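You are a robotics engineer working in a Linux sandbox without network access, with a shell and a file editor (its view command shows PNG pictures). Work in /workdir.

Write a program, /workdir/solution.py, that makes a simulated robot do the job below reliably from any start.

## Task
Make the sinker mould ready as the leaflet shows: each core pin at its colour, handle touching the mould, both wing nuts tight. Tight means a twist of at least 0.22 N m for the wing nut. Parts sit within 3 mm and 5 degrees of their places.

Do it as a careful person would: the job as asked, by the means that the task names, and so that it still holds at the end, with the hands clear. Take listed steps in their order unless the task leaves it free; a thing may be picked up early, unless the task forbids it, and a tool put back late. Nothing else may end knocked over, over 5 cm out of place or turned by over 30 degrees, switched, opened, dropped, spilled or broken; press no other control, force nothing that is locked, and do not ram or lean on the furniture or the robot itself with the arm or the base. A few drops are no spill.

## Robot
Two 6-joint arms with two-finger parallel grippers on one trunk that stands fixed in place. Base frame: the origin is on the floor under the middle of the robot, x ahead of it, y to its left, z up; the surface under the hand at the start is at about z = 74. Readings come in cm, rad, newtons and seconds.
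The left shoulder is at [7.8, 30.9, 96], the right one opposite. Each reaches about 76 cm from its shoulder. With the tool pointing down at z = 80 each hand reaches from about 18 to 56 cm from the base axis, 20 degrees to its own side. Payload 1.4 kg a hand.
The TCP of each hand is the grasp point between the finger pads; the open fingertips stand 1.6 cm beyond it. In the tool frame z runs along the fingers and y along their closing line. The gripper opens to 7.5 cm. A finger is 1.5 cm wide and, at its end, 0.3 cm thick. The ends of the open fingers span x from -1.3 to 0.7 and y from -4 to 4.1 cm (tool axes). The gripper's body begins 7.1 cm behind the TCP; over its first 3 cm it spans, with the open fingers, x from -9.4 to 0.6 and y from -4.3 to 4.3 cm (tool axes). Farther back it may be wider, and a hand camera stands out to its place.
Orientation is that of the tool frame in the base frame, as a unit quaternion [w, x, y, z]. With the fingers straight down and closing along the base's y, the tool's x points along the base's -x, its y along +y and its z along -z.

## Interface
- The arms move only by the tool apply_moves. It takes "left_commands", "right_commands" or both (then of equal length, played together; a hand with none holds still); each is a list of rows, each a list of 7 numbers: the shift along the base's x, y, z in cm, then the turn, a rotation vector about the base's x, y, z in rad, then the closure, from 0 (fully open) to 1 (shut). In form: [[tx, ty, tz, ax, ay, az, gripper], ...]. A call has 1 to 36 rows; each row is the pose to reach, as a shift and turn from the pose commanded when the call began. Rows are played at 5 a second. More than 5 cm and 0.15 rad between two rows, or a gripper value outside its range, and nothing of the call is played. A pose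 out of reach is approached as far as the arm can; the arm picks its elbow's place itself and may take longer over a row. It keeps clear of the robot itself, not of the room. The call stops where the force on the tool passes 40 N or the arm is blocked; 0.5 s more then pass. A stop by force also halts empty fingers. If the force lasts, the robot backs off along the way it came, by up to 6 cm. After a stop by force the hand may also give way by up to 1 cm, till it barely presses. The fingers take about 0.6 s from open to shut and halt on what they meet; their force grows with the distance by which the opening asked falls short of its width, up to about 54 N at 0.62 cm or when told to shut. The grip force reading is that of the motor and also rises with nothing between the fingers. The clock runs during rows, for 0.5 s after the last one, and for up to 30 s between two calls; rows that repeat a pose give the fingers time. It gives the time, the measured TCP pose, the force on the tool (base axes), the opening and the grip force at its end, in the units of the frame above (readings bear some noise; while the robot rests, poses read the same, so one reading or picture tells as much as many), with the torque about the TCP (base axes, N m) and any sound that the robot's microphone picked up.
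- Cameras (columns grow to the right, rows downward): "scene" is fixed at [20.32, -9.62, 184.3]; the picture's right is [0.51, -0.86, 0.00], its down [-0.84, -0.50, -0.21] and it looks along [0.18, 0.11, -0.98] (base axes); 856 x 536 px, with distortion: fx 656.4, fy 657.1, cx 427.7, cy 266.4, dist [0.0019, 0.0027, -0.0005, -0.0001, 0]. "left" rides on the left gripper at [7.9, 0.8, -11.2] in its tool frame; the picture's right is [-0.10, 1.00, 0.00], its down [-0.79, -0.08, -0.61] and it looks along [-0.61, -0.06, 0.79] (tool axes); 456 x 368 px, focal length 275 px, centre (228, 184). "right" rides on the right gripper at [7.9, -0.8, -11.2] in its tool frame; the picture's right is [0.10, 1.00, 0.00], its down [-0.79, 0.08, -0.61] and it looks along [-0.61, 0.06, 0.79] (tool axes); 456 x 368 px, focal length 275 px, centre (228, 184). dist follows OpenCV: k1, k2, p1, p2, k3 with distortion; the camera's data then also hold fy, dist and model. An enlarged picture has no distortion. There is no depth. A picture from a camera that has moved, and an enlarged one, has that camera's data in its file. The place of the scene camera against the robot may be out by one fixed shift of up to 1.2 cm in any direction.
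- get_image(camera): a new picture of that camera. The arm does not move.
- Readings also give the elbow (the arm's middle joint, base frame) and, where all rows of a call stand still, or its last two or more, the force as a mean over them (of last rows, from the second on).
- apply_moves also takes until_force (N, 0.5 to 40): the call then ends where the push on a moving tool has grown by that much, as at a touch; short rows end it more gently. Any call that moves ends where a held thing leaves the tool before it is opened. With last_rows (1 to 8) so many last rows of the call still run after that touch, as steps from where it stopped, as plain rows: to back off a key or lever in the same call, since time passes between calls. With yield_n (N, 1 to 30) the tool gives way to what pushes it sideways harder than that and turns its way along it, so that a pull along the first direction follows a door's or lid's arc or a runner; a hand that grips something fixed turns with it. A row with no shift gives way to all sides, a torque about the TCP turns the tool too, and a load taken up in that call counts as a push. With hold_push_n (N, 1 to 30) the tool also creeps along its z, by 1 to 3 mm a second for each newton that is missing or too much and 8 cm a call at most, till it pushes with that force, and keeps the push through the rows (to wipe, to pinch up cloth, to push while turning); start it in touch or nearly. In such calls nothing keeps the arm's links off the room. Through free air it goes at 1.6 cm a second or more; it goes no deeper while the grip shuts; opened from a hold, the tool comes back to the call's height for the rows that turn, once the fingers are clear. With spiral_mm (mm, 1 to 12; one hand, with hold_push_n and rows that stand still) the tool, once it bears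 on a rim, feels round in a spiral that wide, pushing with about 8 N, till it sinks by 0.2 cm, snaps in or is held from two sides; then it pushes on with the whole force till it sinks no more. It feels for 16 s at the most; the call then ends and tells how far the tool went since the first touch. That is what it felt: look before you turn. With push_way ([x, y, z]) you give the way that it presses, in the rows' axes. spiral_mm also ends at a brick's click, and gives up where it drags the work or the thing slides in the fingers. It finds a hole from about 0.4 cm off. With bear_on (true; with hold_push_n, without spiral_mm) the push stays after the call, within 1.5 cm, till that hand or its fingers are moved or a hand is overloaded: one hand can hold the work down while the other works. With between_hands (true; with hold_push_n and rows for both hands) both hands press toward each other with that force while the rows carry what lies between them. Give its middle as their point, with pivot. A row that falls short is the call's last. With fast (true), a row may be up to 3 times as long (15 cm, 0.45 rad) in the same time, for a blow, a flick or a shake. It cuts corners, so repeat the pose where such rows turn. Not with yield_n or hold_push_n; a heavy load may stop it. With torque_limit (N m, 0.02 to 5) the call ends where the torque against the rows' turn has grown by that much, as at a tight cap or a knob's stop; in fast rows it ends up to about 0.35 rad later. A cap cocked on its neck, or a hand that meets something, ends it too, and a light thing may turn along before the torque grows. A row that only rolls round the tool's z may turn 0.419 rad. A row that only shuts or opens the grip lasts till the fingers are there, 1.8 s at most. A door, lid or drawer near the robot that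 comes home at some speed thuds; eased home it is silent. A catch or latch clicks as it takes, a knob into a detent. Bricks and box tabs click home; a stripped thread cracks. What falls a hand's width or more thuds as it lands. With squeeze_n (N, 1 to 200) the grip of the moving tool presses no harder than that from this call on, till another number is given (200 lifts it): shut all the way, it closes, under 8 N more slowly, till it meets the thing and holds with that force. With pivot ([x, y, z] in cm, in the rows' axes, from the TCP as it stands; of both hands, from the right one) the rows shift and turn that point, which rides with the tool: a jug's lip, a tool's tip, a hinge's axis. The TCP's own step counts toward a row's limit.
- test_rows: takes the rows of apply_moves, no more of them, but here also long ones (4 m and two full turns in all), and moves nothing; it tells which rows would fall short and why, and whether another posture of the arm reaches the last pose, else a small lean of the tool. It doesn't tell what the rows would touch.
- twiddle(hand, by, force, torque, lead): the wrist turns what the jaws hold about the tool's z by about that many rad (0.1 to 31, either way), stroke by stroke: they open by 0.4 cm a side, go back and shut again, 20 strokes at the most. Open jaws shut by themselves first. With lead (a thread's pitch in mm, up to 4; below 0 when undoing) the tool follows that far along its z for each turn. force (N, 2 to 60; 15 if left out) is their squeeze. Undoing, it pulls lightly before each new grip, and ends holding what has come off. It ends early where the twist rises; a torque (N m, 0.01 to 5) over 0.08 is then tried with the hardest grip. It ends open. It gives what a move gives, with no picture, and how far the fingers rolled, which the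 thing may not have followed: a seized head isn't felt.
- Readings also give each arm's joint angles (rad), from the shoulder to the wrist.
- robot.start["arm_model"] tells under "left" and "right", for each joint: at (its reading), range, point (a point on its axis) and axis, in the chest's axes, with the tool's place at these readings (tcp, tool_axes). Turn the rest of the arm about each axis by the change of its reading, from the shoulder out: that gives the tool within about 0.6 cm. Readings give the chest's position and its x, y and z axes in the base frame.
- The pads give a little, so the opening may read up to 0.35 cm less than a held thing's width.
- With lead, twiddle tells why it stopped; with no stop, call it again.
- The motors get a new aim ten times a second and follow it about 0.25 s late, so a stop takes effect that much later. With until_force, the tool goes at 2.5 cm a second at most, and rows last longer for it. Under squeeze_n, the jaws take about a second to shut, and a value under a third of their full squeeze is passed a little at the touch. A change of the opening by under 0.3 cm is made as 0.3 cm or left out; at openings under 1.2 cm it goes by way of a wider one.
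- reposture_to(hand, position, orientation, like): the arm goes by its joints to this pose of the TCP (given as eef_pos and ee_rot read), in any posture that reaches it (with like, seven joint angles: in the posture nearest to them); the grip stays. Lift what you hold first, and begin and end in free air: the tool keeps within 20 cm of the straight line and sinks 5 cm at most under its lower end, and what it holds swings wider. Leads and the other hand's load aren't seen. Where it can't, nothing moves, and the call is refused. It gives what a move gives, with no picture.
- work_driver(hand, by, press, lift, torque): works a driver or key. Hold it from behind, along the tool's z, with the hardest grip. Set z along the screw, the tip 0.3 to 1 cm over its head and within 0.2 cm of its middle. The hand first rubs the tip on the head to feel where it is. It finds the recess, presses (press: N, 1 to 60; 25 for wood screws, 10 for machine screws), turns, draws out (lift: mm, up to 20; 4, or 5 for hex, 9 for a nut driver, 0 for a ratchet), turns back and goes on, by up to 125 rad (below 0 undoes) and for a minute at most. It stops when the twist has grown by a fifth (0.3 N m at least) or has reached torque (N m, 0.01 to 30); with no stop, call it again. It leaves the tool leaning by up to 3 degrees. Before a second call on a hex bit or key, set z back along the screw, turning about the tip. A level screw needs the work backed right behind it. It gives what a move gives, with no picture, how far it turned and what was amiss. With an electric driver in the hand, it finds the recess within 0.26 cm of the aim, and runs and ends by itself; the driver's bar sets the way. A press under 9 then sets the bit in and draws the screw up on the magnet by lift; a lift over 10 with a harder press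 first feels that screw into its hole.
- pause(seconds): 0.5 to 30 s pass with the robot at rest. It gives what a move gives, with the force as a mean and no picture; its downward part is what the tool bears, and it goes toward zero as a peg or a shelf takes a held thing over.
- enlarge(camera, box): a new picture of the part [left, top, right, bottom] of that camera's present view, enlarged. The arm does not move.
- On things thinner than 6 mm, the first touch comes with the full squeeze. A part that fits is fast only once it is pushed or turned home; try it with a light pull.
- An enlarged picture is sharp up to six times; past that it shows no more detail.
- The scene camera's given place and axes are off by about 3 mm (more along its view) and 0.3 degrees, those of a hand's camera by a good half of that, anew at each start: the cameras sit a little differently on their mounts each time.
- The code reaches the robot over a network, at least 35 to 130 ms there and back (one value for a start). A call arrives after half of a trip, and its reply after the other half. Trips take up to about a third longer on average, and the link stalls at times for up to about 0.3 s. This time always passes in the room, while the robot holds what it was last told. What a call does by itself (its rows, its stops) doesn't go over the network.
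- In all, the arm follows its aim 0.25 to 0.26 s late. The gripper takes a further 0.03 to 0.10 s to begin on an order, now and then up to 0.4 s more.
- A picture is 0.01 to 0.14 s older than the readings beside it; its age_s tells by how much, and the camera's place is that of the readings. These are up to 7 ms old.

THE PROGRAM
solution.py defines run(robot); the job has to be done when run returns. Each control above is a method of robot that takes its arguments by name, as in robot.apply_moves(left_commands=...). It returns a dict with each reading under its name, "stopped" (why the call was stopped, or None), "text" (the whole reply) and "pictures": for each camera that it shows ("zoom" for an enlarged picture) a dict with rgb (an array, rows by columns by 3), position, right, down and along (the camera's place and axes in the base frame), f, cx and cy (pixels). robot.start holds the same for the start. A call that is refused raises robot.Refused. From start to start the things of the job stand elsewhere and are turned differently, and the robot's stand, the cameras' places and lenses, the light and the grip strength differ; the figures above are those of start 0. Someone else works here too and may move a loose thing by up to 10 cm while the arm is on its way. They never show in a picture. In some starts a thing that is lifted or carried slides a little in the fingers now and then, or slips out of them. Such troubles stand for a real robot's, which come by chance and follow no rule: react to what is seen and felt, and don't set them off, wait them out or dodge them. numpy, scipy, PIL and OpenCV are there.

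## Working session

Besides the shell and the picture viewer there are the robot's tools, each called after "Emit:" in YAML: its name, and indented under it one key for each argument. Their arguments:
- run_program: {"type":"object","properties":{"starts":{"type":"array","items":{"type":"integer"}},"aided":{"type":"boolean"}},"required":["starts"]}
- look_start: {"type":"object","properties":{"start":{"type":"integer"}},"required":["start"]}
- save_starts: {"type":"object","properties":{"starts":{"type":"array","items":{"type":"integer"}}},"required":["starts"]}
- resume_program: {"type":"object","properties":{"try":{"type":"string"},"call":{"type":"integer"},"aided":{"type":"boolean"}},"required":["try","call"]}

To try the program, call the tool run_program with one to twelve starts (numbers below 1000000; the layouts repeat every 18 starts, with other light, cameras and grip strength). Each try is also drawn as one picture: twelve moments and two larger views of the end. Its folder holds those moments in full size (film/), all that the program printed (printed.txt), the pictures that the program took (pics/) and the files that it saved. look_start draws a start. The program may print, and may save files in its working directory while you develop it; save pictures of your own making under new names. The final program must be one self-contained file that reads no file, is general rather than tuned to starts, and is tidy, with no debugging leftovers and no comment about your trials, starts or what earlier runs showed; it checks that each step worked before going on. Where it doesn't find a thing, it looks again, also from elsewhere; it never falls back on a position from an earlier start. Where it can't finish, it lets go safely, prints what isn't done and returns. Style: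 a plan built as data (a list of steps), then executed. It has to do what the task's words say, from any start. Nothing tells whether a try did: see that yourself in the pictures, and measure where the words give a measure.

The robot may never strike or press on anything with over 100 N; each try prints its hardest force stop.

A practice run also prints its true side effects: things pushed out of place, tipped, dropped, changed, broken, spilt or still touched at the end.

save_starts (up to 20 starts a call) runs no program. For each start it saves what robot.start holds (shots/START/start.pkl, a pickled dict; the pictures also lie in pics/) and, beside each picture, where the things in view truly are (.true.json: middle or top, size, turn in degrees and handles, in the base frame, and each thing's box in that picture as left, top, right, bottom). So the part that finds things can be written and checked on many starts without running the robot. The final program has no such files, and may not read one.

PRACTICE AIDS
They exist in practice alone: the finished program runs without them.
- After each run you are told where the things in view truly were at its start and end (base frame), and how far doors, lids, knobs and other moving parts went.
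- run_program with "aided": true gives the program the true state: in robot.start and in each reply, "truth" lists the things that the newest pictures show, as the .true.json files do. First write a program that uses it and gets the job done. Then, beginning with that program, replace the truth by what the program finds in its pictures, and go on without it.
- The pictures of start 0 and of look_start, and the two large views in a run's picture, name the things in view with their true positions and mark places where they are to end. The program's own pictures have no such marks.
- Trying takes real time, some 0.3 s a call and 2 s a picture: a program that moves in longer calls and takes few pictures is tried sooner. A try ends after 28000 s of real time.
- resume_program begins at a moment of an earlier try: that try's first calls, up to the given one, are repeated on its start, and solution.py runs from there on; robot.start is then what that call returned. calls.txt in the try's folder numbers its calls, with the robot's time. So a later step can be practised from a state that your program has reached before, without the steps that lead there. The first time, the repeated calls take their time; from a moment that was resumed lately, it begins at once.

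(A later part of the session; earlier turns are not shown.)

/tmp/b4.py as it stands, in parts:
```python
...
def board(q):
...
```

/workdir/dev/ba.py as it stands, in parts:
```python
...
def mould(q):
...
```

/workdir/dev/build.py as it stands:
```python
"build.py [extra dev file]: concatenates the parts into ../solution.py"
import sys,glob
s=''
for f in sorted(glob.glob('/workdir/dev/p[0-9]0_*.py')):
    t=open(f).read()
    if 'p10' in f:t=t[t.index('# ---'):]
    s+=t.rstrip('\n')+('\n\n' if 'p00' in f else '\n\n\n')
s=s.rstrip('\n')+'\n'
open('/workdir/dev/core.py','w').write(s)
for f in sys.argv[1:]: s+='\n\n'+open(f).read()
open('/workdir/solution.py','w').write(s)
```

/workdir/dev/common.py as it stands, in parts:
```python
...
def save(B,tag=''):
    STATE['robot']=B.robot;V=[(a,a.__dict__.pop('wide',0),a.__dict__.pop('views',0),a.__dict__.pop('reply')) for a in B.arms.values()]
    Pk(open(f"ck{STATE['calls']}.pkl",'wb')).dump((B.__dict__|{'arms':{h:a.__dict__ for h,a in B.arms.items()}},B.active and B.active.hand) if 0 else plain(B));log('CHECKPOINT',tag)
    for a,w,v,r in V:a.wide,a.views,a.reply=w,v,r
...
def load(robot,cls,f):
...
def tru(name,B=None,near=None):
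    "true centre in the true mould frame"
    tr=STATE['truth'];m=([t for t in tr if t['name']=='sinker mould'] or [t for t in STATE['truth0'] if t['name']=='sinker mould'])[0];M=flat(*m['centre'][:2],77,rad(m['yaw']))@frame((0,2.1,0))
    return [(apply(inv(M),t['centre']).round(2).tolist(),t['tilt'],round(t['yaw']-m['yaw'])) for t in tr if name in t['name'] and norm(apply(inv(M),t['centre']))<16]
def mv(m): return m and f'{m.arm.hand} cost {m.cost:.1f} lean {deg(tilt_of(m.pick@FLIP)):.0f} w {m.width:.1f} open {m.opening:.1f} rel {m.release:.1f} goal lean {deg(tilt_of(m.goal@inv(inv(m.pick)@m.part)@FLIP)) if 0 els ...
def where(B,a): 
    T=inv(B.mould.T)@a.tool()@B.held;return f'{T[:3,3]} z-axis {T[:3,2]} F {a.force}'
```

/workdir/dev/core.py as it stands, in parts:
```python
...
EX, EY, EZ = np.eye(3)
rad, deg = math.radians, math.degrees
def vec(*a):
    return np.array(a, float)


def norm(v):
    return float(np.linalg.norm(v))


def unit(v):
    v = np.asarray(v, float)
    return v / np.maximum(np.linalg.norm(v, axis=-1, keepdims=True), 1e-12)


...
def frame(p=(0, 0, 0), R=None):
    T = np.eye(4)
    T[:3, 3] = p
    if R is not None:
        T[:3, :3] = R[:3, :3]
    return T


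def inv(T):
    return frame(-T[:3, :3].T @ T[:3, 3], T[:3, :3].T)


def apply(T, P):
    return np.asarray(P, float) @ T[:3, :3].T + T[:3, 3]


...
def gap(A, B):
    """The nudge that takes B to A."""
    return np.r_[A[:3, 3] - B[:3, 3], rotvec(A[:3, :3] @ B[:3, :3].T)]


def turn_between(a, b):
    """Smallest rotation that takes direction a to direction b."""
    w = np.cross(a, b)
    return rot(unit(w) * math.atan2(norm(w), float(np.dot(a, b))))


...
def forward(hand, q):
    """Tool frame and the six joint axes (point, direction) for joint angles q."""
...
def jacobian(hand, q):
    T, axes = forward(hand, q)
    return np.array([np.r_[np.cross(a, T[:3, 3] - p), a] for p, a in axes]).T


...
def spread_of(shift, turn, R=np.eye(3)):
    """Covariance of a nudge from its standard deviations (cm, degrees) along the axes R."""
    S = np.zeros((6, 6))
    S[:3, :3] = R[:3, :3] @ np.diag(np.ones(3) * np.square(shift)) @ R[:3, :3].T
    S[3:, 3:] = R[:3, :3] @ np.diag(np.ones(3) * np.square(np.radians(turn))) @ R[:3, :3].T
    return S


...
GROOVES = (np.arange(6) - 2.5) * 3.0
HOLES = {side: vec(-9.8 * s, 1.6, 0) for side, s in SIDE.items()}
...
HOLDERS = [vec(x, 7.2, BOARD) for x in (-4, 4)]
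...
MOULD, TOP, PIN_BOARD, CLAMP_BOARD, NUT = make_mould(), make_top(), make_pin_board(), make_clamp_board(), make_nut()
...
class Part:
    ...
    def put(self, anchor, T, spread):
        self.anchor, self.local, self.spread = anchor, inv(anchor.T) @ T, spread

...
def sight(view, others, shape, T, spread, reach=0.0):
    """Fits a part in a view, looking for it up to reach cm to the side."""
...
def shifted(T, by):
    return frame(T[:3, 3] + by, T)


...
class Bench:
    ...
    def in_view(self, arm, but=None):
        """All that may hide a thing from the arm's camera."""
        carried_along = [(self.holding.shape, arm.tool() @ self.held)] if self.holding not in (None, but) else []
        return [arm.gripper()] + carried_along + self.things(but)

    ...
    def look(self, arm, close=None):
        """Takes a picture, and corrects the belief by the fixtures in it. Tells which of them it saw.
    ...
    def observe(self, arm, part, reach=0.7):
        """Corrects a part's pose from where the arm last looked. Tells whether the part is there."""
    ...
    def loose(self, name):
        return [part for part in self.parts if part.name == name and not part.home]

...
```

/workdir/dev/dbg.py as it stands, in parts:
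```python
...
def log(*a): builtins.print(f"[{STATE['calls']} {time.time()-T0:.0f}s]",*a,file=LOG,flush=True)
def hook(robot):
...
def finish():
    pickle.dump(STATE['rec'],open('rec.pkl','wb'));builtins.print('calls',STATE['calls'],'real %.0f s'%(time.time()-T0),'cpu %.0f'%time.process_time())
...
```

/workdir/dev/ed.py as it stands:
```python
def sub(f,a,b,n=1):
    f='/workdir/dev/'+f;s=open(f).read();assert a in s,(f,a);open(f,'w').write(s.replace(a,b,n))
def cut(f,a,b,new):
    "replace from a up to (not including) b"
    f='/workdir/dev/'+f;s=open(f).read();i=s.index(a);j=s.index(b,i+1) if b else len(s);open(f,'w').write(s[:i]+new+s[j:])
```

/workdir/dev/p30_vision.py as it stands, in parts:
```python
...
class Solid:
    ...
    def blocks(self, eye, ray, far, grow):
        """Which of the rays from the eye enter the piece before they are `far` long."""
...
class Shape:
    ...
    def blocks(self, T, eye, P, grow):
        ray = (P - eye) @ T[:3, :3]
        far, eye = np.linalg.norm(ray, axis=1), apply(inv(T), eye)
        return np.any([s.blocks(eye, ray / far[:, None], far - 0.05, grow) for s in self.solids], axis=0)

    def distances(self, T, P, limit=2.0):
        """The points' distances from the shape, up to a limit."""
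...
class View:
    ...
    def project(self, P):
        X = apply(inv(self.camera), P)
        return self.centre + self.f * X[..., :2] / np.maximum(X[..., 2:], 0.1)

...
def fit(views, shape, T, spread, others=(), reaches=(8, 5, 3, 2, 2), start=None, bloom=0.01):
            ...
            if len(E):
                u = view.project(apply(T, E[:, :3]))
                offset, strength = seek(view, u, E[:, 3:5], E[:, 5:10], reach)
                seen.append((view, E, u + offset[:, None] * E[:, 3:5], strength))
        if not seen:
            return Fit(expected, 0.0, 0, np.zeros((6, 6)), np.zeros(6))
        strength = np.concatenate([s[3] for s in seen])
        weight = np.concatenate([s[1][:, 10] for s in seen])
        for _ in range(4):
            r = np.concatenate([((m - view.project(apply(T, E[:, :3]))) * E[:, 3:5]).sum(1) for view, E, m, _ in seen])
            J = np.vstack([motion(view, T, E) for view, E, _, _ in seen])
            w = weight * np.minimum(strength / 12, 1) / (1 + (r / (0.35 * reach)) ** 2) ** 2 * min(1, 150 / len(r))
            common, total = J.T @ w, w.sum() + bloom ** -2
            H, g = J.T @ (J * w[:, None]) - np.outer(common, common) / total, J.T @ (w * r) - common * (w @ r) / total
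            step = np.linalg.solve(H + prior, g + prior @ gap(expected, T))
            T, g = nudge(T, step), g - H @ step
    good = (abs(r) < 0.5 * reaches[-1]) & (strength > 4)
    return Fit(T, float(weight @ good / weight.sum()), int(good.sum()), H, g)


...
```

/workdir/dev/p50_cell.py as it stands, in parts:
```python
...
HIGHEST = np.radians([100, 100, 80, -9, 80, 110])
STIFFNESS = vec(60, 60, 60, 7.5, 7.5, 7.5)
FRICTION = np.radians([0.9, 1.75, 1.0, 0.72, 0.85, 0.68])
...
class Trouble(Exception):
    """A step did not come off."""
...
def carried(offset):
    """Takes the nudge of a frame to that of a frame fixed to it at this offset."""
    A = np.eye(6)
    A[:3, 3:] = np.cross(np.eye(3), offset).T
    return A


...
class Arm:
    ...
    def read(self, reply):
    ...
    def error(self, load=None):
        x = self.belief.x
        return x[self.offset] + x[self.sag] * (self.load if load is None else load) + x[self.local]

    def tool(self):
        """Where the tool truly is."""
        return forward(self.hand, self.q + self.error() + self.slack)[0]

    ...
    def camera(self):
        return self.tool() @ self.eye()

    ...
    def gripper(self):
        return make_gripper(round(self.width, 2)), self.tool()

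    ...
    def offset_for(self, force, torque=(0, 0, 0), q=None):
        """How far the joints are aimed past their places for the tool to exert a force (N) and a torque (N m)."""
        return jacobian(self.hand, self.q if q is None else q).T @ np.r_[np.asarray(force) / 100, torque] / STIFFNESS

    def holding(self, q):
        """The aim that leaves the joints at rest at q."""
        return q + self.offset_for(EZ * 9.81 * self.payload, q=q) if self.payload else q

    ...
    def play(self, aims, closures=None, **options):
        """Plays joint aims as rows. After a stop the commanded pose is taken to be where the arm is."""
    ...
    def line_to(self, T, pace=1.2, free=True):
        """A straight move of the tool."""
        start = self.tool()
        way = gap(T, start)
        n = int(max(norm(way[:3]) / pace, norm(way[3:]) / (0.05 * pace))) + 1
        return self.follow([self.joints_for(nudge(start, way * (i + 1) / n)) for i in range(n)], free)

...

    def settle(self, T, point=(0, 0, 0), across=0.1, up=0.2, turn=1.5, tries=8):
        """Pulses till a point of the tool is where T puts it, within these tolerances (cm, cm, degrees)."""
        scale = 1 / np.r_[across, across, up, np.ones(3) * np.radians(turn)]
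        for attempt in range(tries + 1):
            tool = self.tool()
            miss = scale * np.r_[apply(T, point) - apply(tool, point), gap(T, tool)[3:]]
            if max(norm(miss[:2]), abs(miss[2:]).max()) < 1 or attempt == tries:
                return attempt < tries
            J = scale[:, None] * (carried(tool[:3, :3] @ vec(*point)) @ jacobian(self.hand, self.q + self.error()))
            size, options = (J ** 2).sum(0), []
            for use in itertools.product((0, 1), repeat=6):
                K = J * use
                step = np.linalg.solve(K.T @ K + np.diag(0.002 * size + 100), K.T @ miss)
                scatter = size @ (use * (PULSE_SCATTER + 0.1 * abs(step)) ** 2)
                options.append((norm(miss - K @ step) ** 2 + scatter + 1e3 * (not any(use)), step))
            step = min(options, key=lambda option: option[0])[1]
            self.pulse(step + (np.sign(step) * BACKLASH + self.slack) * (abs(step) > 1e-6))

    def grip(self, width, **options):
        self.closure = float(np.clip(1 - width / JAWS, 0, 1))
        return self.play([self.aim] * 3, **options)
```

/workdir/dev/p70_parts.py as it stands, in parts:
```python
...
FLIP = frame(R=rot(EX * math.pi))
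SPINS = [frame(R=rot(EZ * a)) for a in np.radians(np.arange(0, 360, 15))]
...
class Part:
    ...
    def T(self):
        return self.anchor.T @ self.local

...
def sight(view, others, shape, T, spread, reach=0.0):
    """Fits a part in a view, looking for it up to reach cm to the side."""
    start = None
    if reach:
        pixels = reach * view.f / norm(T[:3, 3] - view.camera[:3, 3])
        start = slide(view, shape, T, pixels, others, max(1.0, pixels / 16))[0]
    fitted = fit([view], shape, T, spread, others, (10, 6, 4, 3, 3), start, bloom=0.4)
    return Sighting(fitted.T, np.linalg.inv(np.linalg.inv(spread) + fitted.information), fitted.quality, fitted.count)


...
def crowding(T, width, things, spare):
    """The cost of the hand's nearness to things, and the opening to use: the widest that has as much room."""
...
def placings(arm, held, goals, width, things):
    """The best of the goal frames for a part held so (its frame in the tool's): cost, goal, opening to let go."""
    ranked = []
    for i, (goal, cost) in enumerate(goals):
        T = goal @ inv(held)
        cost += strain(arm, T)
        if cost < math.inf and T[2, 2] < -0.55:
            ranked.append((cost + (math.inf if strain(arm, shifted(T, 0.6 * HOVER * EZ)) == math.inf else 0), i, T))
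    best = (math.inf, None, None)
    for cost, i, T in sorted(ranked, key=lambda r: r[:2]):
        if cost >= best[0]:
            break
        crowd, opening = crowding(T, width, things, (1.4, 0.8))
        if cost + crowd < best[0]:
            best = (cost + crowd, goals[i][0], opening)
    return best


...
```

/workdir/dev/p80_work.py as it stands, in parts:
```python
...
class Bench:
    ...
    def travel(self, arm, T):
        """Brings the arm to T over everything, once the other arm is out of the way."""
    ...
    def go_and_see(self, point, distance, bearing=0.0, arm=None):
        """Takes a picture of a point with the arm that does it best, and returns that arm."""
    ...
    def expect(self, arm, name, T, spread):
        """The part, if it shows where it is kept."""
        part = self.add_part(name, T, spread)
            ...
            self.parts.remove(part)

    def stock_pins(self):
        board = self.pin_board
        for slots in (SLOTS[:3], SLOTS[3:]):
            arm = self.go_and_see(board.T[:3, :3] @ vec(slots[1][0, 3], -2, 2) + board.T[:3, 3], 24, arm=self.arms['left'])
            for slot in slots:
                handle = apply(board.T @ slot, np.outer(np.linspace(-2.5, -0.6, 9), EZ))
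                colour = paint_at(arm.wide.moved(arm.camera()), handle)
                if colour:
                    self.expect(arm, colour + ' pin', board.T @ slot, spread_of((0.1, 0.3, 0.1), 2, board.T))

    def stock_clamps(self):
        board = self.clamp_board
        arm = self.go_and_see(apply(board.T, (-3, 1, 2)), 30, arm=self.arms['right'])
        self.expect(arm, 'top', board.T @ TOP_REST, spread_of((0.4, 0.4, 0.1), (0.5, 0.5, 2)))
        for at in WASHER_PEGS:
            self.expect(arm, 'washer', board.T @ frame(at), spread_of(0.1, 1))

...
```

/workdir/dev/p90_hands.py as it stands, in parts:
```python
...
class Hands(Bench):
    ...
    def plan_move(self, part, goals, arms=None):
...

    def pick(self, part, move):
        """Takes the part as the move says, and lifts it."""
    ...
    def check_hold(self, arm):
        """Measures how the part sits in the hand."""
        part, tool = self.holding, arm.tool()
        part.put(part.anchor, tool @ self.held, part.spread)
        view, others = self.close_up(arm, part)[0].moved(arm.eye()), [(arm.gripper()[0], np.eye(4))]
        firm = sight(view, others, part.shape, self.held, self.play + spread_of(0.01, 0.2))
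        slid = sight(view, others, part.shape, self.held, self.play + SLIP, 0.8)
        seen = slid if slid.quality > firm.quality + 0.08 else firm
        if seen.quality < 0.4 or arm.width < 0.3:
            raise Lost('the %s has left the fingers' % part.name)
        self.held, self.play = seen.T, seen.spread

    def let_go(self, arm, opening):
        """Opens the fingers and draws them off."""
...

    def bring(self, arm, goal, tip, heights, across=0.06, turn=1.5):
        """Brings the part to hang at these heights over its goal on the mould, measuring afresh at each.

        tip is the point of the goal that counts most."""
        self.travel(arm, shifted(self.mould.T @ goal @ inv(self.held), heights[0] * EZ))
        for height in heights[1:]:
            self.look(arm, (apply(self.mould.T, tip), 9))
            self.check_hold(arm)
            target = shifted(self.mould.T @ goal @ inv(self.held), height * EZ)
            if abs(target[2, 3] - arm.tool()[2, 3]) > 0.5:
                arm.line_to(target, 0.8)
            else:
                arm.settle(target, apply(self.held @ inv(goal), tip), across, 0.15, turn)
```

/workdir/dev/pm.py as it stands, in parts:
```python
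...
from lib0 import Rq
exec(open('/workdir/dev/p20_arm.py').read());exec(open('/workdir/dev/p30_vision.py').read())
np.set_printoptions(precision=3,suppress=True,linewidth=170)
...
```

View /tmp/m.png

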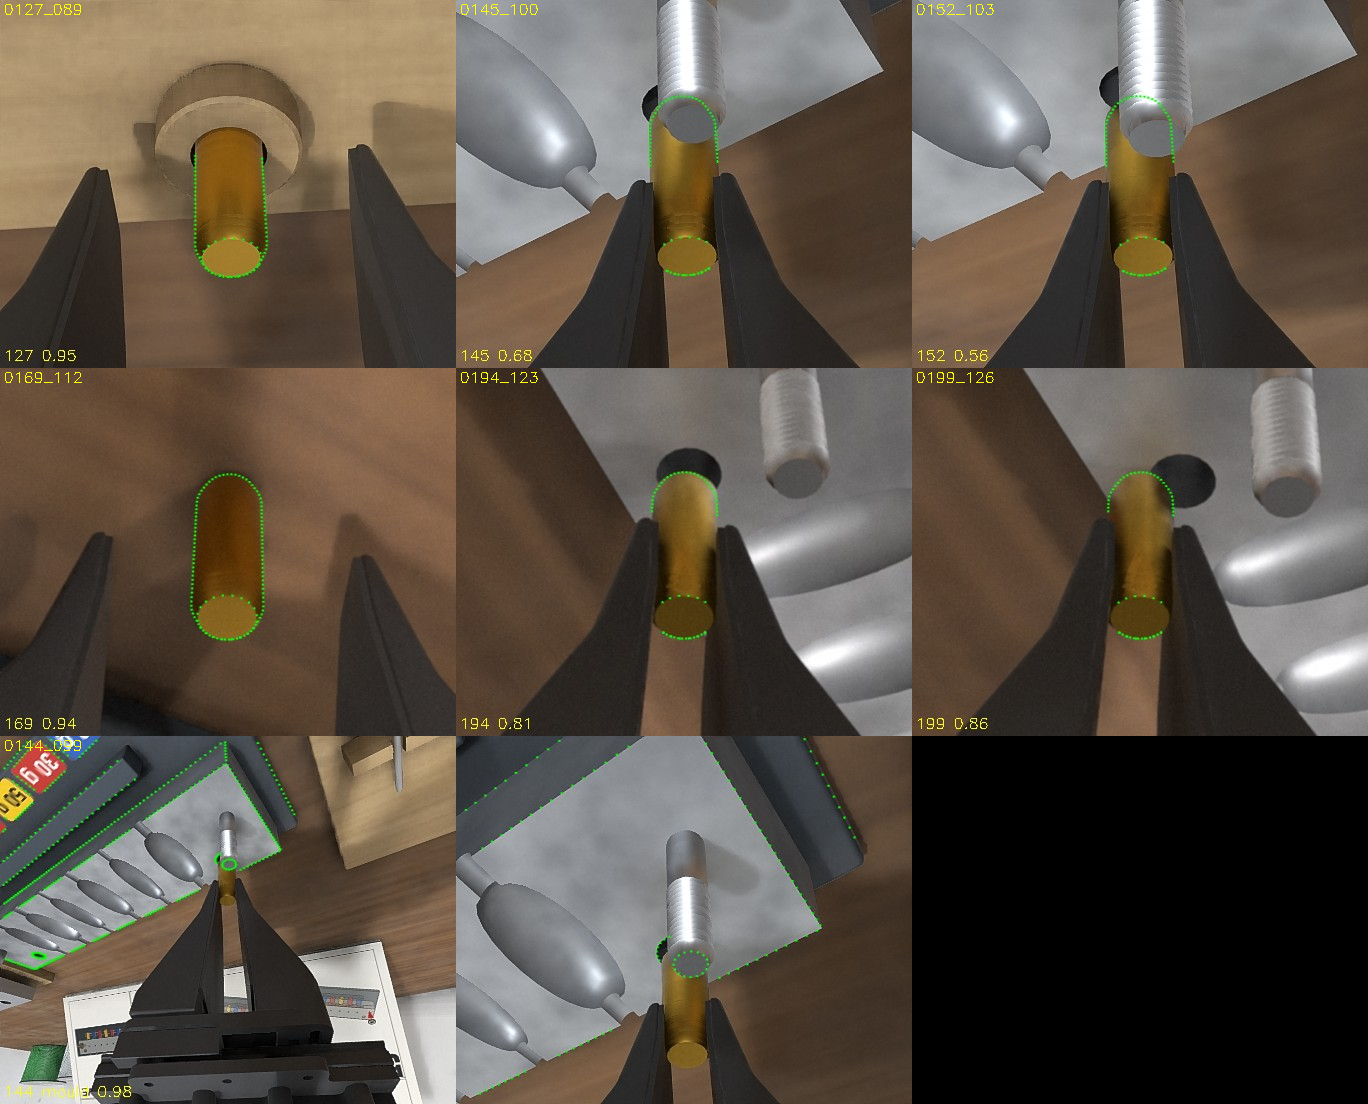

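```bash
cd /workdir/dev
python - <<'E'
from ed import *
sub('p30_vision.py','''            common, total = J.T @ w, w.sum() + bloom ** -2
            H, g = J.T @ (J * w[:, None]) - np.outer(common, common) / total, J.T @ (w * r) - common * (w @ r) / total
''','''            K = np.c_[J, bloom * np.ones(len(r)), 6 * bloom * outward / outward.std(), r]
            N = K.T @ (K * w[:, None])
            N = N - N[:, 6:8] @ np.linalg.solve(N[6:8, 6:8] + np.eye(2), N[6:8])
            H, g = N[:6, :6], N[:6, 8]
''')
sub('p30_vision.py','''        for _ in range(4):
            r =''','''        outward = np.concatenate([((m - view.project(T[:3, 3])) * E[:, 3:5]).sum(1) for view, E, m, _ in seen])
        outward = outward / max(abs(outward).max(), 1)
        for _ in range(4):
            r =''')
sub('p30_vision.py','6 * bloom * outward / outward.std()','10 * bloom * outward')
sub('p70_parts.py',"start, bloom=0.4)","start, 0.4 if shape.radius < 10 else 0.05)")
sub('p70_parts.py','''        crowd, opening = crowding(T, width, things, (1.4, 0.8))
''','''        crowd, opening = crowding(T, width, things, (1.4, 0.8))
        eye, middle = apply(T, arm.eye()[:3, 3]), goals[i][0][None, :3, 3]
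        crowd += any(shape.blocks(at, eye, middle + 0.5 * EZ, 0.4)[0] for shape, at in things if shape is MOULD and 0)
''')
sub('p70_parts.py','''        eye, middle = apply(T, arm.eye()[:3, 3]), goals[i][0][None, :3, 3]
        crowd += any(shape.blocks(at, eye, middle + 0.5 * EZ, 0.4)[0] for shape, at in things if shape is MOULD and 0)
''','''        middle = goals[i][0][:3, 3]
        sightline = middle + np.outer(np.arange(2, 6, 0.4), unit(apply(T, arm.eye()[:3, 3]) - middle))
        crowd += 2 * max(0.0, 0.6 - min(shape.distances(at, sightline).min() for shape, at in things))
''')
sub('p50_cell.py','STIFFNESS = vec(60, 60, 60, 7.5, 7.5, 7.5)','STIFFNESS = vec(80, 80, 80, 10, 10, 10)')
sub('p50_cell.py','''    def grip(self''','''    def feel(self, force, sweep):
        """Bears down lightly (N), while the wrist feels round in a spiral that grows to sweep degrees."""
        base = self.holding(self.q)
        push = self.offset_for(-EZ * force)
        aims = [base + push * t + vec(0, self.drag[1, 1], 0, 0, 0, 0) for t in (0.3, 0.6, 1, 1)]
        for k in range(30 if sweep else 0):
            way = vec(0, 0, 0, math.cos(k * math.pi / 4), math.sin(k * math.pi / 4), 0)
            aims.append(aims[3] + way * rad(sweep) * min(1, k / 24) + np.clip(3 * way, -1, 1) * self.drag.mean(0))
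        self.play(aims + [aims[3]] * 2)

    def grip(self''')
sub('p90_hands.py','''[(arm.gripper()[0], np.eye(4))]
''','''[(shape, inv(tool) @ T) for shape, T in self.in_view(arm, part)]
''')
E
cat > x2.py <<'E'
exec(open('/workdir/dev/common.py').read())
def run(robot):
  hook(robot)
  try:
    B=load(robot,Hands,'/workdir/runs/016_start14/ck116.pkl')
    for side in('left','right'):
        G=[frame(HOLES[side]+0.4*EZ)@f@S for f in(np.eye(4),FLIP) for S in SPINS]
        t=time.process_time();ms=[(B.plan_move(p,[(B.mould.T@g,0) for g in G]),p) for p in B.loose('dowel')];log([mv(m) for m,p in ms],time.process_time()-t)
        m,p=min([x for x in ms if x[0]],key=lambda x:x[0].cost);a=m.arm;goal=inv(B.mould.T)@m.goal
        B.pick(p,m);log('picked',a.width,B.held[:3,3])
        for k in range(4):
            B.bring(a,goal,HOLES[side]-EZ*1.0,(3.5,1.5,1.15,1.15) if k==0 else(1.5,1.15,1.15));log('over',where(B,a),tru('dowel'))
            a.feel(2,0);log('dip',where(B,a),tru('dowel'))
            a.feel(2,1.6);log('after',where(B,a))
            B.look(a,(apply(B.mould.T,HOLES[side]),9));B.check_hold(a);log('seen',where(B,a),tru('dowel'))
            if (inv(B.mould.T)@a.tool()@B.held)[2,3]<0.95:break
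        B.let_go(a,m.release);B.look(a);B.observe(a,p);log('end',apply(inv(B.mould.T),p.middle()),tru('dowel'));p.home=True
    save(B,'dowels')
  except Exception: print(traceback.format_exc()[-600:])
  finish()
E
python build.py x2.py; tail -3 ../runs/016_start14/calls.txt | cut -c1-200; grep -n "^116\|^ *116" ../runs/016_start14/calls.txt | cut -c1-200
```

```text
203 306.5 s reposture_to
204 306.6 s get_image
205 306.8 s enlarge
116:116 178.9 s enlarge
```

Emit:
resume_program:
  try: "016_start14"
  call: 116
  aided: true

```text
start 14: the program ran to its end; ended at 334 s after 137 calls; force stops 0; side effects: none; picture: runs/017_start14/film.png
truly, at the start (base frame, cm): sinker mould middle [48.4, -4.5, 77.1], turned -85.0 degrees; blue core pin middle [46.8, 25.4, 76.8], turned -89.0 degrees; red core pin middle [46.7, 29.0, 76.8], turned -89.0 degrees; yellow core pin middle [46.7, 32.6, 76.8], turned -89.0 degrees; red core pin middle [47.0, 14.6, 76.8], turned -89.0 degrees; blue core pin middle [46.9, 21.8, 76.8], turned -89.0 degrees; yellow core pin middle [47.0, 18.2, 76.8], turned -89.0 degrees; brass dowel middle [55.3, 27.7, 76.6], turned 91.0 degrees; brass dowel middle [37.2, 3.1, 75.4], turned 25.0 degrees; mould top middle [55.9, -36.2, 76.9], turned -89.0 degrees; thick washer middle [46.7, -26.3, 76.1], turned 91.0 degrees; thick washer middle [46.8, -31.3, 76.1], turned 91.0 degrees; wing nut middle [45.3, -35.9, 76.2], turned 48.0 degrees; wing nut middle [49.8, -50.7, 75.0], turned -167.0 degrees; pin board middle [48.2, 23.6, 75.5], turned -89.0 degrees; clamp board middle [51.4, -36.2, 75.2], turned -89.0 degrees
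truly, at the end (base frame, cm): sinker mould middle [48.4, -4.5, 77.1], turned -85.0 degrees; blue core pin middle [46.8, 25.4, 76.8], turned -89.0 degrees; red core pin middle [46.7, 29.0, 76.8], turned -89.0 degrees; yellow core pin middle [46.7, 32.6, 76.8], turned -89.0 degrees; red core pin middle [47.0, 14.6, 76.8], turned -89.0 degrees; blue core pin middle [46.9, 21.8, 76.8], turned -89.0 degrees; yellow core pin middle [47.0, 18.2, 76.8], turned -89.0 degrees; brass dowel middle [52.9, -14.0, 76.8], turned 0.0 degrees; brass dowel middle [57.2, 5.9, 74.5], turned 71.0 degrees; mould top middle [55.9, -36.2, 76.9], turned -89.0 degrees; thick washer middle [46.7, -26.3, 76.1], turned 91.0 degrees; thick washer middle [46.8, -31.3, 76.1], turned 91.0 degrees; wing nut middle [45.3, -35.9, 76.2], turned 48.0 degrees; wing nut middle [49.8, -50.7, 75.0], turned -167.0 degrees; clamp board middle [51.4, -36.2, 75.2], turned -89.0 degrees; leaflet middle [77.6, -8.8, 87.3], turned -99.0 degrees
calls 253 real 128 s cpu 5
```

```bash
cd /workdir/runs/017_start14; grep -v "fix \|sight" log.txt | cut -c1-220
```

```text
[116 49s] ['left cost 0.5 lean 16 w 1.0 open 3.4 rel 2.4 goal lean 0', 'left cost 0.5 lean 16 w 1.0 open 3.4 rel 2.4 goal lean 0'] 0.828755757
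[134 58s] picked 0.86 [ 0.11 -0.01  1.83]
[149 65s] over [-9.82  1.57  1.59] z-axis [ 0.02 -0.    1.  ] F [-2.8  1.4 -0.4] [([-9.73, 1.46, 1.7], 1, 144)]
[150 66s] dip [-9.9   1.45  1.21] z-axis [0.02 0.   1.  ] F [-0.3 -0.1  4.8] [([-9.83, 1.37, 1.4], 1, 144)]
[151 69s] after [-9.88  1.48  1.19] z-axis [0.02 0.   1.  ] F [-3.8  1.1  4.9]
[154 70s] seen [-9.83  1.49  1.24] z-axis [ 0.02 -0.    1.  ] F [-3.8  1.1  4.9] [([-9.83, 1.37, 1.4], 1, 144)]
[164 74s] over [-9.78  1.57  1.43] z-axis [ 0.01 -0.    1.  ] F [-7.2  4.1 -0.7] [([-9.83, 1.47, 1.6], 1, 143)]
[165 75s] dip [-9.84  1.48  1.18] z-axis [0.02 0.   1.  ] F [-0.8  0.4  5.4] [([-9.83, 1.37, 1.4], 1, 143)]
[166 78s] after [-9.86  1.5   1.17] z-axis [ 0.02 -0.    1.  ] F [ 3.1 -1.6  6. ]
[169 79s] seen [-9.81  1.56  1.24] z-axis [ 0.02 -0.    1.  ] F [ 3.1 -1.6  6. ] [([-9.83, 1.47, 1.4], 1, 143)]
[178 83s] over [-9.8   1.62  1.62] z-axis [ 0.01 -0.01  1.  ] F [ 1.1  0.  -0.1] [([-9.83, 1.47, 1.8], 1, 143)]
[179 84s] dip [-9.89  1.48  1.17] z-axis [0.02 0.   1.  ] F [0.4 0.6 4.2] [([-9.84, 1.27, 1.4], 1, 143)]
[180 87s] after [-9.91  1.47  1.12] z-axis [0.02 0.   1.  ] F [-0.4  0.2  5. ]
[183 88s] seen [-9.88  1.51  1.19] z-axis [ 0.02 -0.    1.  ] F [-0.4  0.2  5. ] [([-9.84, 1.27, 1.4], 1, 143)]
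[198 96s] over [-9.78  1.58  1.6 ] z-axis [ 0.02 -0.01  1.  ] F [-4.2  2.6 -0.7] [([-9.74, 1.36, 1.8], 1, 142)]
[199 97s] dip [-9.88  1.44  1.16] z-axis [ 0.02 -0.    1.  ] F [-1.7  0.9  4.2] [([-9.84, 1.27, 1.4], 1, 142)]
[200 101s] after [-9.88  1.45  1.14] z-axis [ 0.02 -0.    1.  ] F [-4.   2.7  5. ]
[203 102s] seen [-9.84  1.46  1.2 ] z-axis [ 0.02 -0.    1.  ] F [-4.   2.7  5. ] [([-9.84, 1.27, 1.4], 1, 142)]
[209 104s] end [-9.84  1.46  1.2 ] [([-9.59, 7.57, -2.5], 90, 156)]
[209 105s] ['left cost 3.9 lean 42 w 1.0 open 3.4 rel 2.4 goal lean 0'] 0.33665090699999967
[228 112s] picked 0.84 [ 0.67 -0.01  1.82]
[242 120s] over [9.85 1.6  1.46] z-axis [0. 0. 1.] F [-6.3  5.2 -0.6] [([9.86, 1.55, 1.4], 1, 86), ([-9.59, 7.57, -2.5], 90, 156)]
[243 121s] dip [9.79 1.54 1.22] z-axis [0.01 0.01 1.  ] F [-8.1  7.4  3.4] [([9.76, 1.56, 1.3], 1, 86), ([-9.59, 7.57, -2.5], 90, 156)]
[244 124s] after [9.79 1.49 0.58] z-axis [0.01 0.01 1.  ] F [-2.2  2.2  1.9]
[247 125s] seen [9.77 1.57 0.64] z-axis [0.01 0.01 1.  ] F [-2.2  2.2  1.9] [([9.86, 1.55, 0.6], 1, 86), ([-9.59, 7.57, -2.5], 90, 156)]
[253 128s] end [9.77 1.57 0.64] [([9.86, 1.55, -0.2], 0, 85), ([-9.59, 7.57, -2.5], 90, 156)]
[253 128s] CHECKPOINT dowels
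```

```bash
cd /workdir/dev; python - <<'E'
from ed import *
cut('p50_cell.py','    def settle(','            size, options','''    def descent(self, point):
        """The way a point of the tool goes when the shoulder alone lowers the arm."""
        tool, axes = forward(self.hand, self.q + self.error())
        return unit(np.cross(axes[1][1], apply(tool, point) - axes[1][0]))

    def settle(self, T, point=(0, 0, 0), across=0.1, along=0.2, turn=1.5, way=EZ, tries=8):
        """Pulses till a point of the tool is where T puts it, within tolerances across and along a way (cm) and in
        its turn (degrees). Tells how many pulses that took."""
        scale = np.diag(1 / np.r_[across, across, along, np.ones(3) * np.radians(turn)])
        scale[:3, :3] = scale[:3, :3] @ turn_between(way, EZ * np.sign(way[2]))
        for attempt in range(tries + 1):
            tool = self.tool()
            miss = scale @ np.r_[apply(T, point) - apply(tool, point), gap(T, tool)[3:]]
            if max(norm(miss[:2]), abs(miss[2:]).max()) < 1 or attempt == tries:
                return attempt
            J = scale @ carried(tool[:3, :3] @ vec(*point)) @ jacobian(self.hand, self.q + self.error())
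''')
cut('p50_cell.py','    def feel(','    def grip(','''    def feel(self, force, sweep=0.0):
        """Bears down lightly (N), while the wrist wiggles round by up to sweep degrees."""
        base, push = self.holding(self.q), self.offset_for(-EZ * force)
        aims = [base + push * t + vec(0, self.drag[1, 1], 0, 0, 0, 0) for t in (0.3, 0.6, 1, 1)]
        for k in range(24 if sweep else 0):
            way = vec(0, 0, 0, math.cos(k * math.pi / 3), math.sin(k * math.pi / 3), 0)
            aims.append(aims[3] + way * rad(sweep) * min(1, k / 12, (24 - k) / 6) + np.clip(3 * way, -1, 1) * self.drag.mean(0))
        self.play(aims + [aims[3]] * 2)

''')
cut('p90_hands.py','    def bring(',None,'''    def placed(self, arm):
        """The held part's frame in the mould's."""
        return inv(self.mould.T) @ arm.tool() @ self.held

    def watch(self, arm, point):
        """Measures the mould round one of its points, and the part in the hand."""
        self.look(arm, (apply(self.mould.T, point), 9))
        self.check_hold(arm)

    def align(self, arm, goal, point, height, across=0.05, turn=1.5):
        """Brings the part so high over its goal on the mould that lowering the shoulder will land it there.

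        point is the point of the mould at which that counts most."""
        for _ in range(6):
            self.watch(arm, point)
            tip = apply(self.held @ inv(goal), point)
            way = arm.descent(tip)
            target = shifted(self.mould.T @ goal @ inv(self.held), way * height / way[2])
            miss = gap(target, arm.tool())
            if norm(miss[:3]) > 0.9 or miss[2] > 0.2 + height / 3:
                arm.line_to(shifted(target, 0.15 * EZ), 0.6, free=miss[2] < 0)
            elif not arm.settle(target, tip, across, 0.18, turn, way):
                return

    def touched(self, arm, point, height):
        """The part has come down so much higher than was thought, so it is that much nearer along the line of sight."""
        sightline = unit(apply(inv(arm.tool()) @ self.mould.T, point) - arm.eye()[:3, 3])
        rise = -(arm.tool()[:3, :3] @ sightline)[2]
        self.held = shifted(self.held, sightline * float(np.clip(-height * rise / (rise ** 2 + 0.01), -0.5, 0.5)))

    def engage(self, arm, entry, point, depth):
        """Lowers the part from its entry pose into a hole or over a stud, by depth or more."""
        for attempt in range(10):
            aside = 0.07 * (attempt > 2) * vec(math.cos(2.4 * attempt), math.sin(2.4 * attempt), 0)
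            self.align(arm, shifted(entry, aside), point + aside, 0.35)
            log('over', where(self, arm), tru(self.holding.name))
            arm.feel(2)
            log('dip', where(self, arm), tru(self.holding.name))
            for _ in range(4):
                before = self.placed(arm)[2, 3]
                if before > entry[2, 3] - depth:
                    arm.feel(2, 2.5)
                    log('wiggled', where(self, arm), tru(self.holding.name))
                if before - self.placed(arm)[2, 3] < 0.1:
                    break
            self.watch(arm, point)
            sunk = entry[2, 3] - self.placed(arm)[2, 3]
            log('sunk', sunk, where(self, arm))
            if sunk > depth - 0.15:
                return
            self.touched(arm, point, sunk)
        raise Trouble('the %s would not go on' % self.holding.name)
''')
sub('p90_hands.py','''so much higher than was thought, so it is that much nearer along the line of sight."""''','''on a surface that it seems to be so far under: it must be nearer to the camera."""''')
sub('p90_hands.py','def touched(self, arm, point, height):','def touched(self, arm, point, sunk):')
sub('p90_hands.py','-height * rise','-sunk * rise')
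sub('p80_work.py','''    def stock_clamps''','''        arm = self.go_and_see(apply(board.T, (0, 6, 2)), 22, arm=self.arms['left'])
        for at in HOLDERS:
            self.expect(arm, 'dowel', board.T @ frame(at + 1.4 * EZ), spread_of((0.08, 0.08, 0.03), 2))

    def stock_clamps''')
sub('p80_work.py','''2, board.T))

''','''2, board.T))
''')
E
cat > x2.py <<'E'
exec(open('/workdir/dev/common.py').read())
def run(robot):
  hook(robot)
  try:
    B=load(robot,Hands,'/workdir/runs/016_start14/ck116.pkl')
    for side in('left','right'):
        G=[frame(HOLES[side]+0.6*EZ)@f@S for f in(np.eye(4),FLIP) for S in SPINS]
        t=time.process_time();ms=[(B.plan_move(p,[(B.mould.T@g,0) for g in G]),p) for p in B.loose('dowel')];log([mv(m) for m,p in ms],time.process_time()-t)
        m,p=min([x for x in ms if x[0]],key=lambda x:x[0].cost);a=m.arm;entry=shifted(inv(B.mould.T)@m.goal,0.8*EZ)
        B.pick(p,m);log('picked',a.width,B.held[:3,3])
        B.travel(a,shifted(B.mould.T@entry@inv(B.held),2.5*EZ))
        B.engage(a,entry,HOLES[side],0.65)
        B.let_go(a,m.release);p.put(B.mould,shifted(B.mould.T@entry,-1.6*EZ),spread_of(.05,1));B.look(a);log('end',B.observe(a,p),apply(inv(B.mould.T),p.middle()),tru('dowel'));p.home=True
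    save(B,'dowels')
    for i in range(6):
        seat=frame((GROOVES[i],-2.8,0),turn_between(EZ,EY))
        ms=[(B.plan_move(p,[(B.mould.T@seat@S,0) for S in SPINS]),p) for p in B.loose(B.labels[i]+' pin')];log([mv(m) for m,p in ms])
        m,p=min([x for x in ms if x[0]],key=lambda x:x[0].cost);a=m.arm;goal=shifted(inv(B.mould.T)@m.goal,-0.3*EY);pt=vec(GROOVES[i],0,0)
        B.pick(p,m);log('picked',a.width,B.held[:3,3]);T_=lambda:[t for t in tru(B.labels[i]) if abs(t[0][0]-GROOVES[i])<1.5]
        B.travel(a,shifted(B.mould.T@goal@inv(B.held),2.5*EZ))
        B.align(a,goal,pt,0.45,0.05,(2,2,0.6));log('over',where(B,a),T_())
        a.feel(2);log('dip',where(B,a),T_());a.feel(1.5,1.5);B.watch(a,pt);log('wig',where(B,a),T_())
        base=a.holding(a.q);push=a.offset_for(B.mould.T[:3,:3]@vec(0,3,-1));a.play([base+np.sign(push)*a.drag.mean(0)*(abs(push)>rad(.1))+push*t for t in(.2,.4,.6,.8,1,1,1)])
        B.watch(a,pt);log('pushed',where(B,a),T_())
        B.let_go(a,m.release);B.look(a);log('end',B.observe(a,p),(inv(B.mould.T)@p.T)[:3,2:].T.ravel(),T_());p.home=True
    save(B,'pins')
  except Exception: print(traceback.format_exc()[-600:])
  finish()
E
python build.py x2.py
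```

```text
(no output)
```

Emit:
resume_program:
  try: "016_start14"
  call: 116
  aided: true

```text
start 14: the program ran to its end; ended at 664 s after 473 calls; force stops 0; side effects: none; picture: runs/018_start14/film.png
truly, at the start (base frame, cm): sinker mould middle [48.4, -4.5, 77.1], turned -85.0 degrees; blue core pin middle [46.8, 25.4, 76.8], turned -89.0 degrees; red core pin middle [46.7, 29.0, 76.8], turned -89.0 degrees; yellow core pin middle [46.7, 32.6, 76.8], turned -89.0 degrees; red core pin middle [47.0, 14.6, 76.8], turned -89.0 degrees; blue core pin middle [46.9, 21.8, 76.8], turned -89.0 degrees; yellow core pin middle [47.0, 18.2, 76.8], turned -89.0 degrees; brass dowel middle [55.3, 27.7, 76.6], turned 91.0 degrees; brass dowel middle [37.2, 3.1, 75.4], turned 25.0 degrees; mould top middle [55.9, -36.2, 76.9], turned -89.0 degrees; thick washer middle [46.7, -26.3, 76.1], turned 91.0 degrees; thick washer middle [46.8, -31.3, 76.1], turned 91.0 degrees; wing nut middle [45.3, -35.9, 76.2], turned 48.0 degrees; wing nut middle [49.8, -50.7, 75.0], turned -167.0 degrees; pin board middle [48.2, 23.6, 75.5], turned -89.0 degrees; clamp board middle [51.4, -36.2, 75.2], turned -89.0 degrees
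truly, at the end (base frame, cm): sinker mould middle [48.4, -4.5, 77.1], turned -85.0 degrees; blue core pin middle [48.7, 3.0, 77.0], turned -85.0 degrees; red core pin middle [48.9, 0.1, 77.0], turned -85.0 degrees; yellow core pin middle [49.2, -3.0, 77.0], turned -85.0 degrees; red core pin middle [49.4, -5.9, 77.0], turned -85.0 degrees; blue core pin middle [49.7, -8.9, 77.0], turned -85.0 degrees; yellow core pin middle [50.0, -11.9, 77.0], turned -85.0 degrees; brass dowel middle [52.9, -14.0, 76.8], turned -7.0 degrees; brass dowel middle [51.2, 5.5, 76.8], turned 62.0 degrees; mould top middle [55.9, -36.2, 76.9], turned -89.0 degrees; thick washer middle [46.7, -26.3, 76.1], turned 91.0 degrees; thick washer middle [46.8, -31.3, 76.1], turned 91.0 degrees; wing nut middle [45.3, -35.9, 76.2], turned 48.0 degrees; wing nut middle [49.8, -50.7, 75.0], turned -167.0 degrees; clamp board middle [51.4, -36.2, 75.2], turned -89.0 degrees; leaflet middle [77.6, -8.8, 87.3], turned -99.0 degrees
calls 589 real 248 s cpu 14
```

```bash
cd /workdir/runs/018_start14; grep -v "fix \|sight" log.txt | cut -c1-200
```

```text
[116 1s] ['left cost 0.5 lean 16 w 1.0 open 3.4 rel 2.4 goal lean 0', 'left cost 0.5 lean 16 w 1.0 open 3.4 rel 2.4 goal lean 0'] 0.799805183
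[132 9s] picked 0.84 [ 0.29 -0.01  1.92]
[156 20s] over [-9.72  1.68  1.65] z-axis [ 0.01 -0.01  1.  ] F [-4.1  2.  -1.3] [([-9.73, 1.46, 1.8], 1, 145)]
[157 20s] dip [-9.91  1.38  1.25] z-axis [0.02 0.   1.  ] F [0.6 0.4 3.1] [([-9.84, 1.27, 1.5], 1, 145)]
[158 23s] wiggled [-9.83  1.62  0.93] z-axis [ 0.01 -0.01  1.  ] F [0.7 0.1 1.9] [([-9.72, 1.56, 1.2], 2, 145)]
[159 26s] wiggled [-9.82  1.64  0.31] z-axis [ 0.01 -0.    1.  ] F [ 1.2 -0.7  2.7] [([-9.72, 1.56, 0.6], 1, 145)]
[162 27s] sunk 0.9949995565387983 [-9.76  1.74  0.41] z-axis [ 0.01 -0.01  1.  ] F [ 1.2 -0.7  2.7]
[168 29s] end True [-9.78  1.57 -0.22] [([-9.72, 1.56, -0.2], 0, 147)]
[168 29s] ['left cost 3.9 lean 42 w 1.0 open 3.4 rel 2.4 goal lean 0'] 0.32144944200000003
[186 37s] picked 0.84 [ 0.77 -0.01  1.75]
[200 43s] over [9.9  1.67 1.78] z-axis [ 0.01 -0.01  1.  ] F [-0.1  0.  -0.3] [([9.86, 1.65, 1.8], 1, 84), ([-9.72, 1.56, -0.2], 0, 147)]
[201 44s] dip [9.77 1.54 1.18] z-axis [ 0.01 -0.    1.  ] F [-0.4  0.5  3.2] [([9.76, 1.56, 1.3], 1, 84), ([-9.72, 1.56, -0.2], 0, 147)]
[202 47s] wiggled [9.8  1.55 0.6 ] z-axis [ 0.01 -0.    1.  ] F [-1.7  2.   2.6] [([9.86, 1.55, 0.7], 1, 83), ([-9.72, 1.56, -0.2], 0, 147)]
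[205 48s] sunk 0.695850183502583 [9.83 1.6  0.7 ] z-axis [ 0.01 -0.    1.  ] F [-1.7  2.   2.6]
[211 50s] end True [ 9.82  1.58 -0.2 ] [([9.86, 1.55, -0.2], 0, 78), ([-9.72, 1.56, -0.2], 0, 147)]
[211 50s] CHECKPOINT dowels
[211 50s] ['left cost 1.0 lean 8 w 1.4 open 3.8 rel 2.8 goal lean 0', 'left cost 1.0 lean 8 w 1.4 open 3.8 rel 2.8 goal lean 0']
[227 57s] picked 1.36 [-1.26 -0.01  1.47]
[239 62s] over [-7.46 -3.03  0.32] z-axis [ 0.  1. -0.] F [-0.2  0.4  0.2] [([-7.47, -1.45, 0.3], 5, 0)]
[240 63s] dip [-7.56 -3.14 -0.07] z-axis [ 0.    1.   -0.01] F [-2.7  1.9  3.6] [([-7.48, -1.55, 0.0], 4, 0)]
[244 67s] wig [-7.55 -3.1  -0.05] z-axis [ 0.    1.   -0.01] F [-7.7  5.5  4.4] [([-7.48, -1.55, 0.0], 4, 0)]
[248 69s] pushed [-7.54 -2.75 -0.01] z-axis [0. 1. 0.] F [-9.3  2.2 -0.1] [([-7.54, -1.14, 0.0], 5, 0)]
[254 71s] end True [-0.    1.   -0.01 -7.5  -2.78 -0.  ] [([-7.45, -1.15, 0.0], 0, 0)]
[254 71s] ['left cost 1.1 lean 16 w 1.4 open 3.8 rel 2.8 goal lean 0', 'left cost 1.1 lean 16 w 1.4 open 3.8 rel 2.8 goal lean 0']
[270 78s] picked 1.36 [-1.02 -0.01  1.65]
[330 111s] over [-4.45 -3.03  0.2 ] z-axis [-0.    1.   -0.02] F [ 5.  -5.  -1.2] [([-4.46, -1.41, 0.2], 2, 0)]
[331 112s] dip [-4.49 -3.08  0.15] z-axis [-0.    1.   -0.02] F [ 0.6 -0.5  3.5] [([-4.46, -1.41, 0.1], 1, 0)]
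[335 116s] wig [-4.52 -3.07  0.02] z-axis [-0.    1.   -0.02] F [-0.2 -0.5  4. ] [([-4.46, -1.41, 0.0], 1, 0)]
[339 119s] pushed [-4.52 -2.83  0.07] z-axis [-0.    1.   -0.02] F [-15.    7.8  -0.7] [([-4.54, -1.2, 0.0], 1, 0)]
[345 121s] end True [-0.    1.   -0.02 -4.53 -2.85  0.07] [([-4.54, -1.2, 0.0], 0, 0)]
[345 122s] ['left cost 1.3 lean 16 w 1.4 open 3.8 rel 2.8 goal lean 0', 'left cost 1.4 lean 16 w 1.4 open 3.8 rel 2.8 goal lean 0']
[361 129s] picked 1.36 [-1.11 -0.01  1.73]
[390 142s] over [-1.42 -3.02  0.29] z-axis [-0.    1.    0.01] F [-3.3  2.3 -0.2] [([-1.34, -1.38, 0.3], 1, 0)]
[391 143s] dip [-1.51 -3.13 -0.01] z-axis [-0.  1.  0.] F [-2.7  1.6  4.4] [([-1.45, -1.47, 0.0], 1, 0)]
[395 147s] wig [-1.47 -3.04  0.04] z-axis [-0.    1.    0.01] F [-1.5  1.5  4.3] [([-1.44, -1.37, 0.0], 1, 0)]
[399 149s] pushed [-1.46 -2.81  0.11] z-axis [-0.    1.    0.01] F [-14.3   8.1  -1.8] [([-1.42, -1.17, 0.1], 1, 0)]
[405 152s] end True [ 0.    1.   -0.03 -1.47 -2.74 -0.08] [([-1.42, -1.17, 0.0], 1, 0)]
[405 153s] ['left cost 1.9 lean 24 w 1.4 open 3.8 rel 2.8 goal lean 0']
[427 162s] picked 1.36 [-0.98 -0.01  1.94]
[463 179s] over [ 1.61 -2.99  0.55] z-axis [-0.    1.   -0.01] F [ 0.8 -1.  -0.3] [([1.57, -1.33, 0.6], 5, 0)]
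[464 180s] dip [ 1.47 -3.11  0.11] z-axis [-0.    1.   -0.02] F [-3.6  2.2  1.7] [([1.46, -1.43, 0.1], 5, 0)]
[468 184s] wig [ 1.46 -3.06  0.01] z-axis [-0.    1.   -0.02] F [-2.4  2.3  3.4] [([1.46, -1.43, 0.0], 5, 0)]
[472 187s] pushed [ 1.51 -2.78  0.02] z-axis [-0.    1.   -0.02] F [-15.7  11.    1.7] [([1.48, -1.23, 0.0], 5, 0)]
[478 189s] end True [ 0.01  1.   -0.04  1.45 -2.82 -0.02] [([1.48, -1.23, 0.0], 1, 0)]
[478 189s] ['left cost 2.6 lean 16 w 1.4 open 3.8 rel 2.8 goal lean 0']
[496 197s] picked 1.36 [-1.1  -0.02  1.71]
[525 210s] over [ 4.64 -2.97  0.49] z-axis [-0.  1. -0.] F [-3.3  1.7 -0.1] [([4.68, -1.41, 0.5], 17, 0)]
[526 211s] dip [ 4.55 -3.09  0.03] z-axis [-0.    1.   -0.01] F [-3.7  4.3  1.7] [([4.57, -1.5, 0.1], 17, 0)]
[530 215s] wig [ 4.56 -3.04 -0.04] z-axis [ 0.    1.   -0.01] F [-2.5  2.6  3.7] [([4.57, -1.5, 0.0], 17, 0)]
[534 217s] pushed [ 4.56 -2.73 -0.05] z-axis [-0.  1.  0.] F [-12.1   6.1   2.5] [([4.6, -1.2, 0.0], 17, 0)]
[540 220s] end True [ 0.    1.   -0.    4.55 -2.75 -0.03] [([4.5, -1.19, 0.0], 20, 0)]
[540 220s] ['right cost 2.7 lean 34 w 1.4 open 3.8 rel 2.8 goal lean 0']
[561 231s] picked 1.36 [-1.17  0.03  1.68]
[574 238s] over [ 7.49 -2.95  0.39] z-axis [0. 1. 0.] F [ 0.6 -0.3  0. ] [([7.49, -1.35, 0.4], 30, -1)]
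[575 239s] dip [ 7.52 -3.12 -0.  ] z-axis [ 0.    1.   -0.01] F [-2.4 -1.5  3.6] [([7.58, -1.56, 0.1], 30, 0)]
[579 243s] wig [ 7.51 -3.11 -0.04] z-axis [ 0.    1.   -0.01] F [-4.9 -2.4  5.2] [([7.58, -1.56, 0.0], 30, 0)]
[583 246s] pushed [ 7.47 -2.73  0.01] z-axis [0.   1.   0.01] F [-7.6 -1.3 -0.3] [([7.51, -1.15, 0.1], 30, -1)]
[589 248s] end True [ 0.    1.   -0.08  7.49 -2.83 -0.05] [([7.51, -1.15, 0.0], 30, 0)]
[589 248s] CHECKPOINT pins
```

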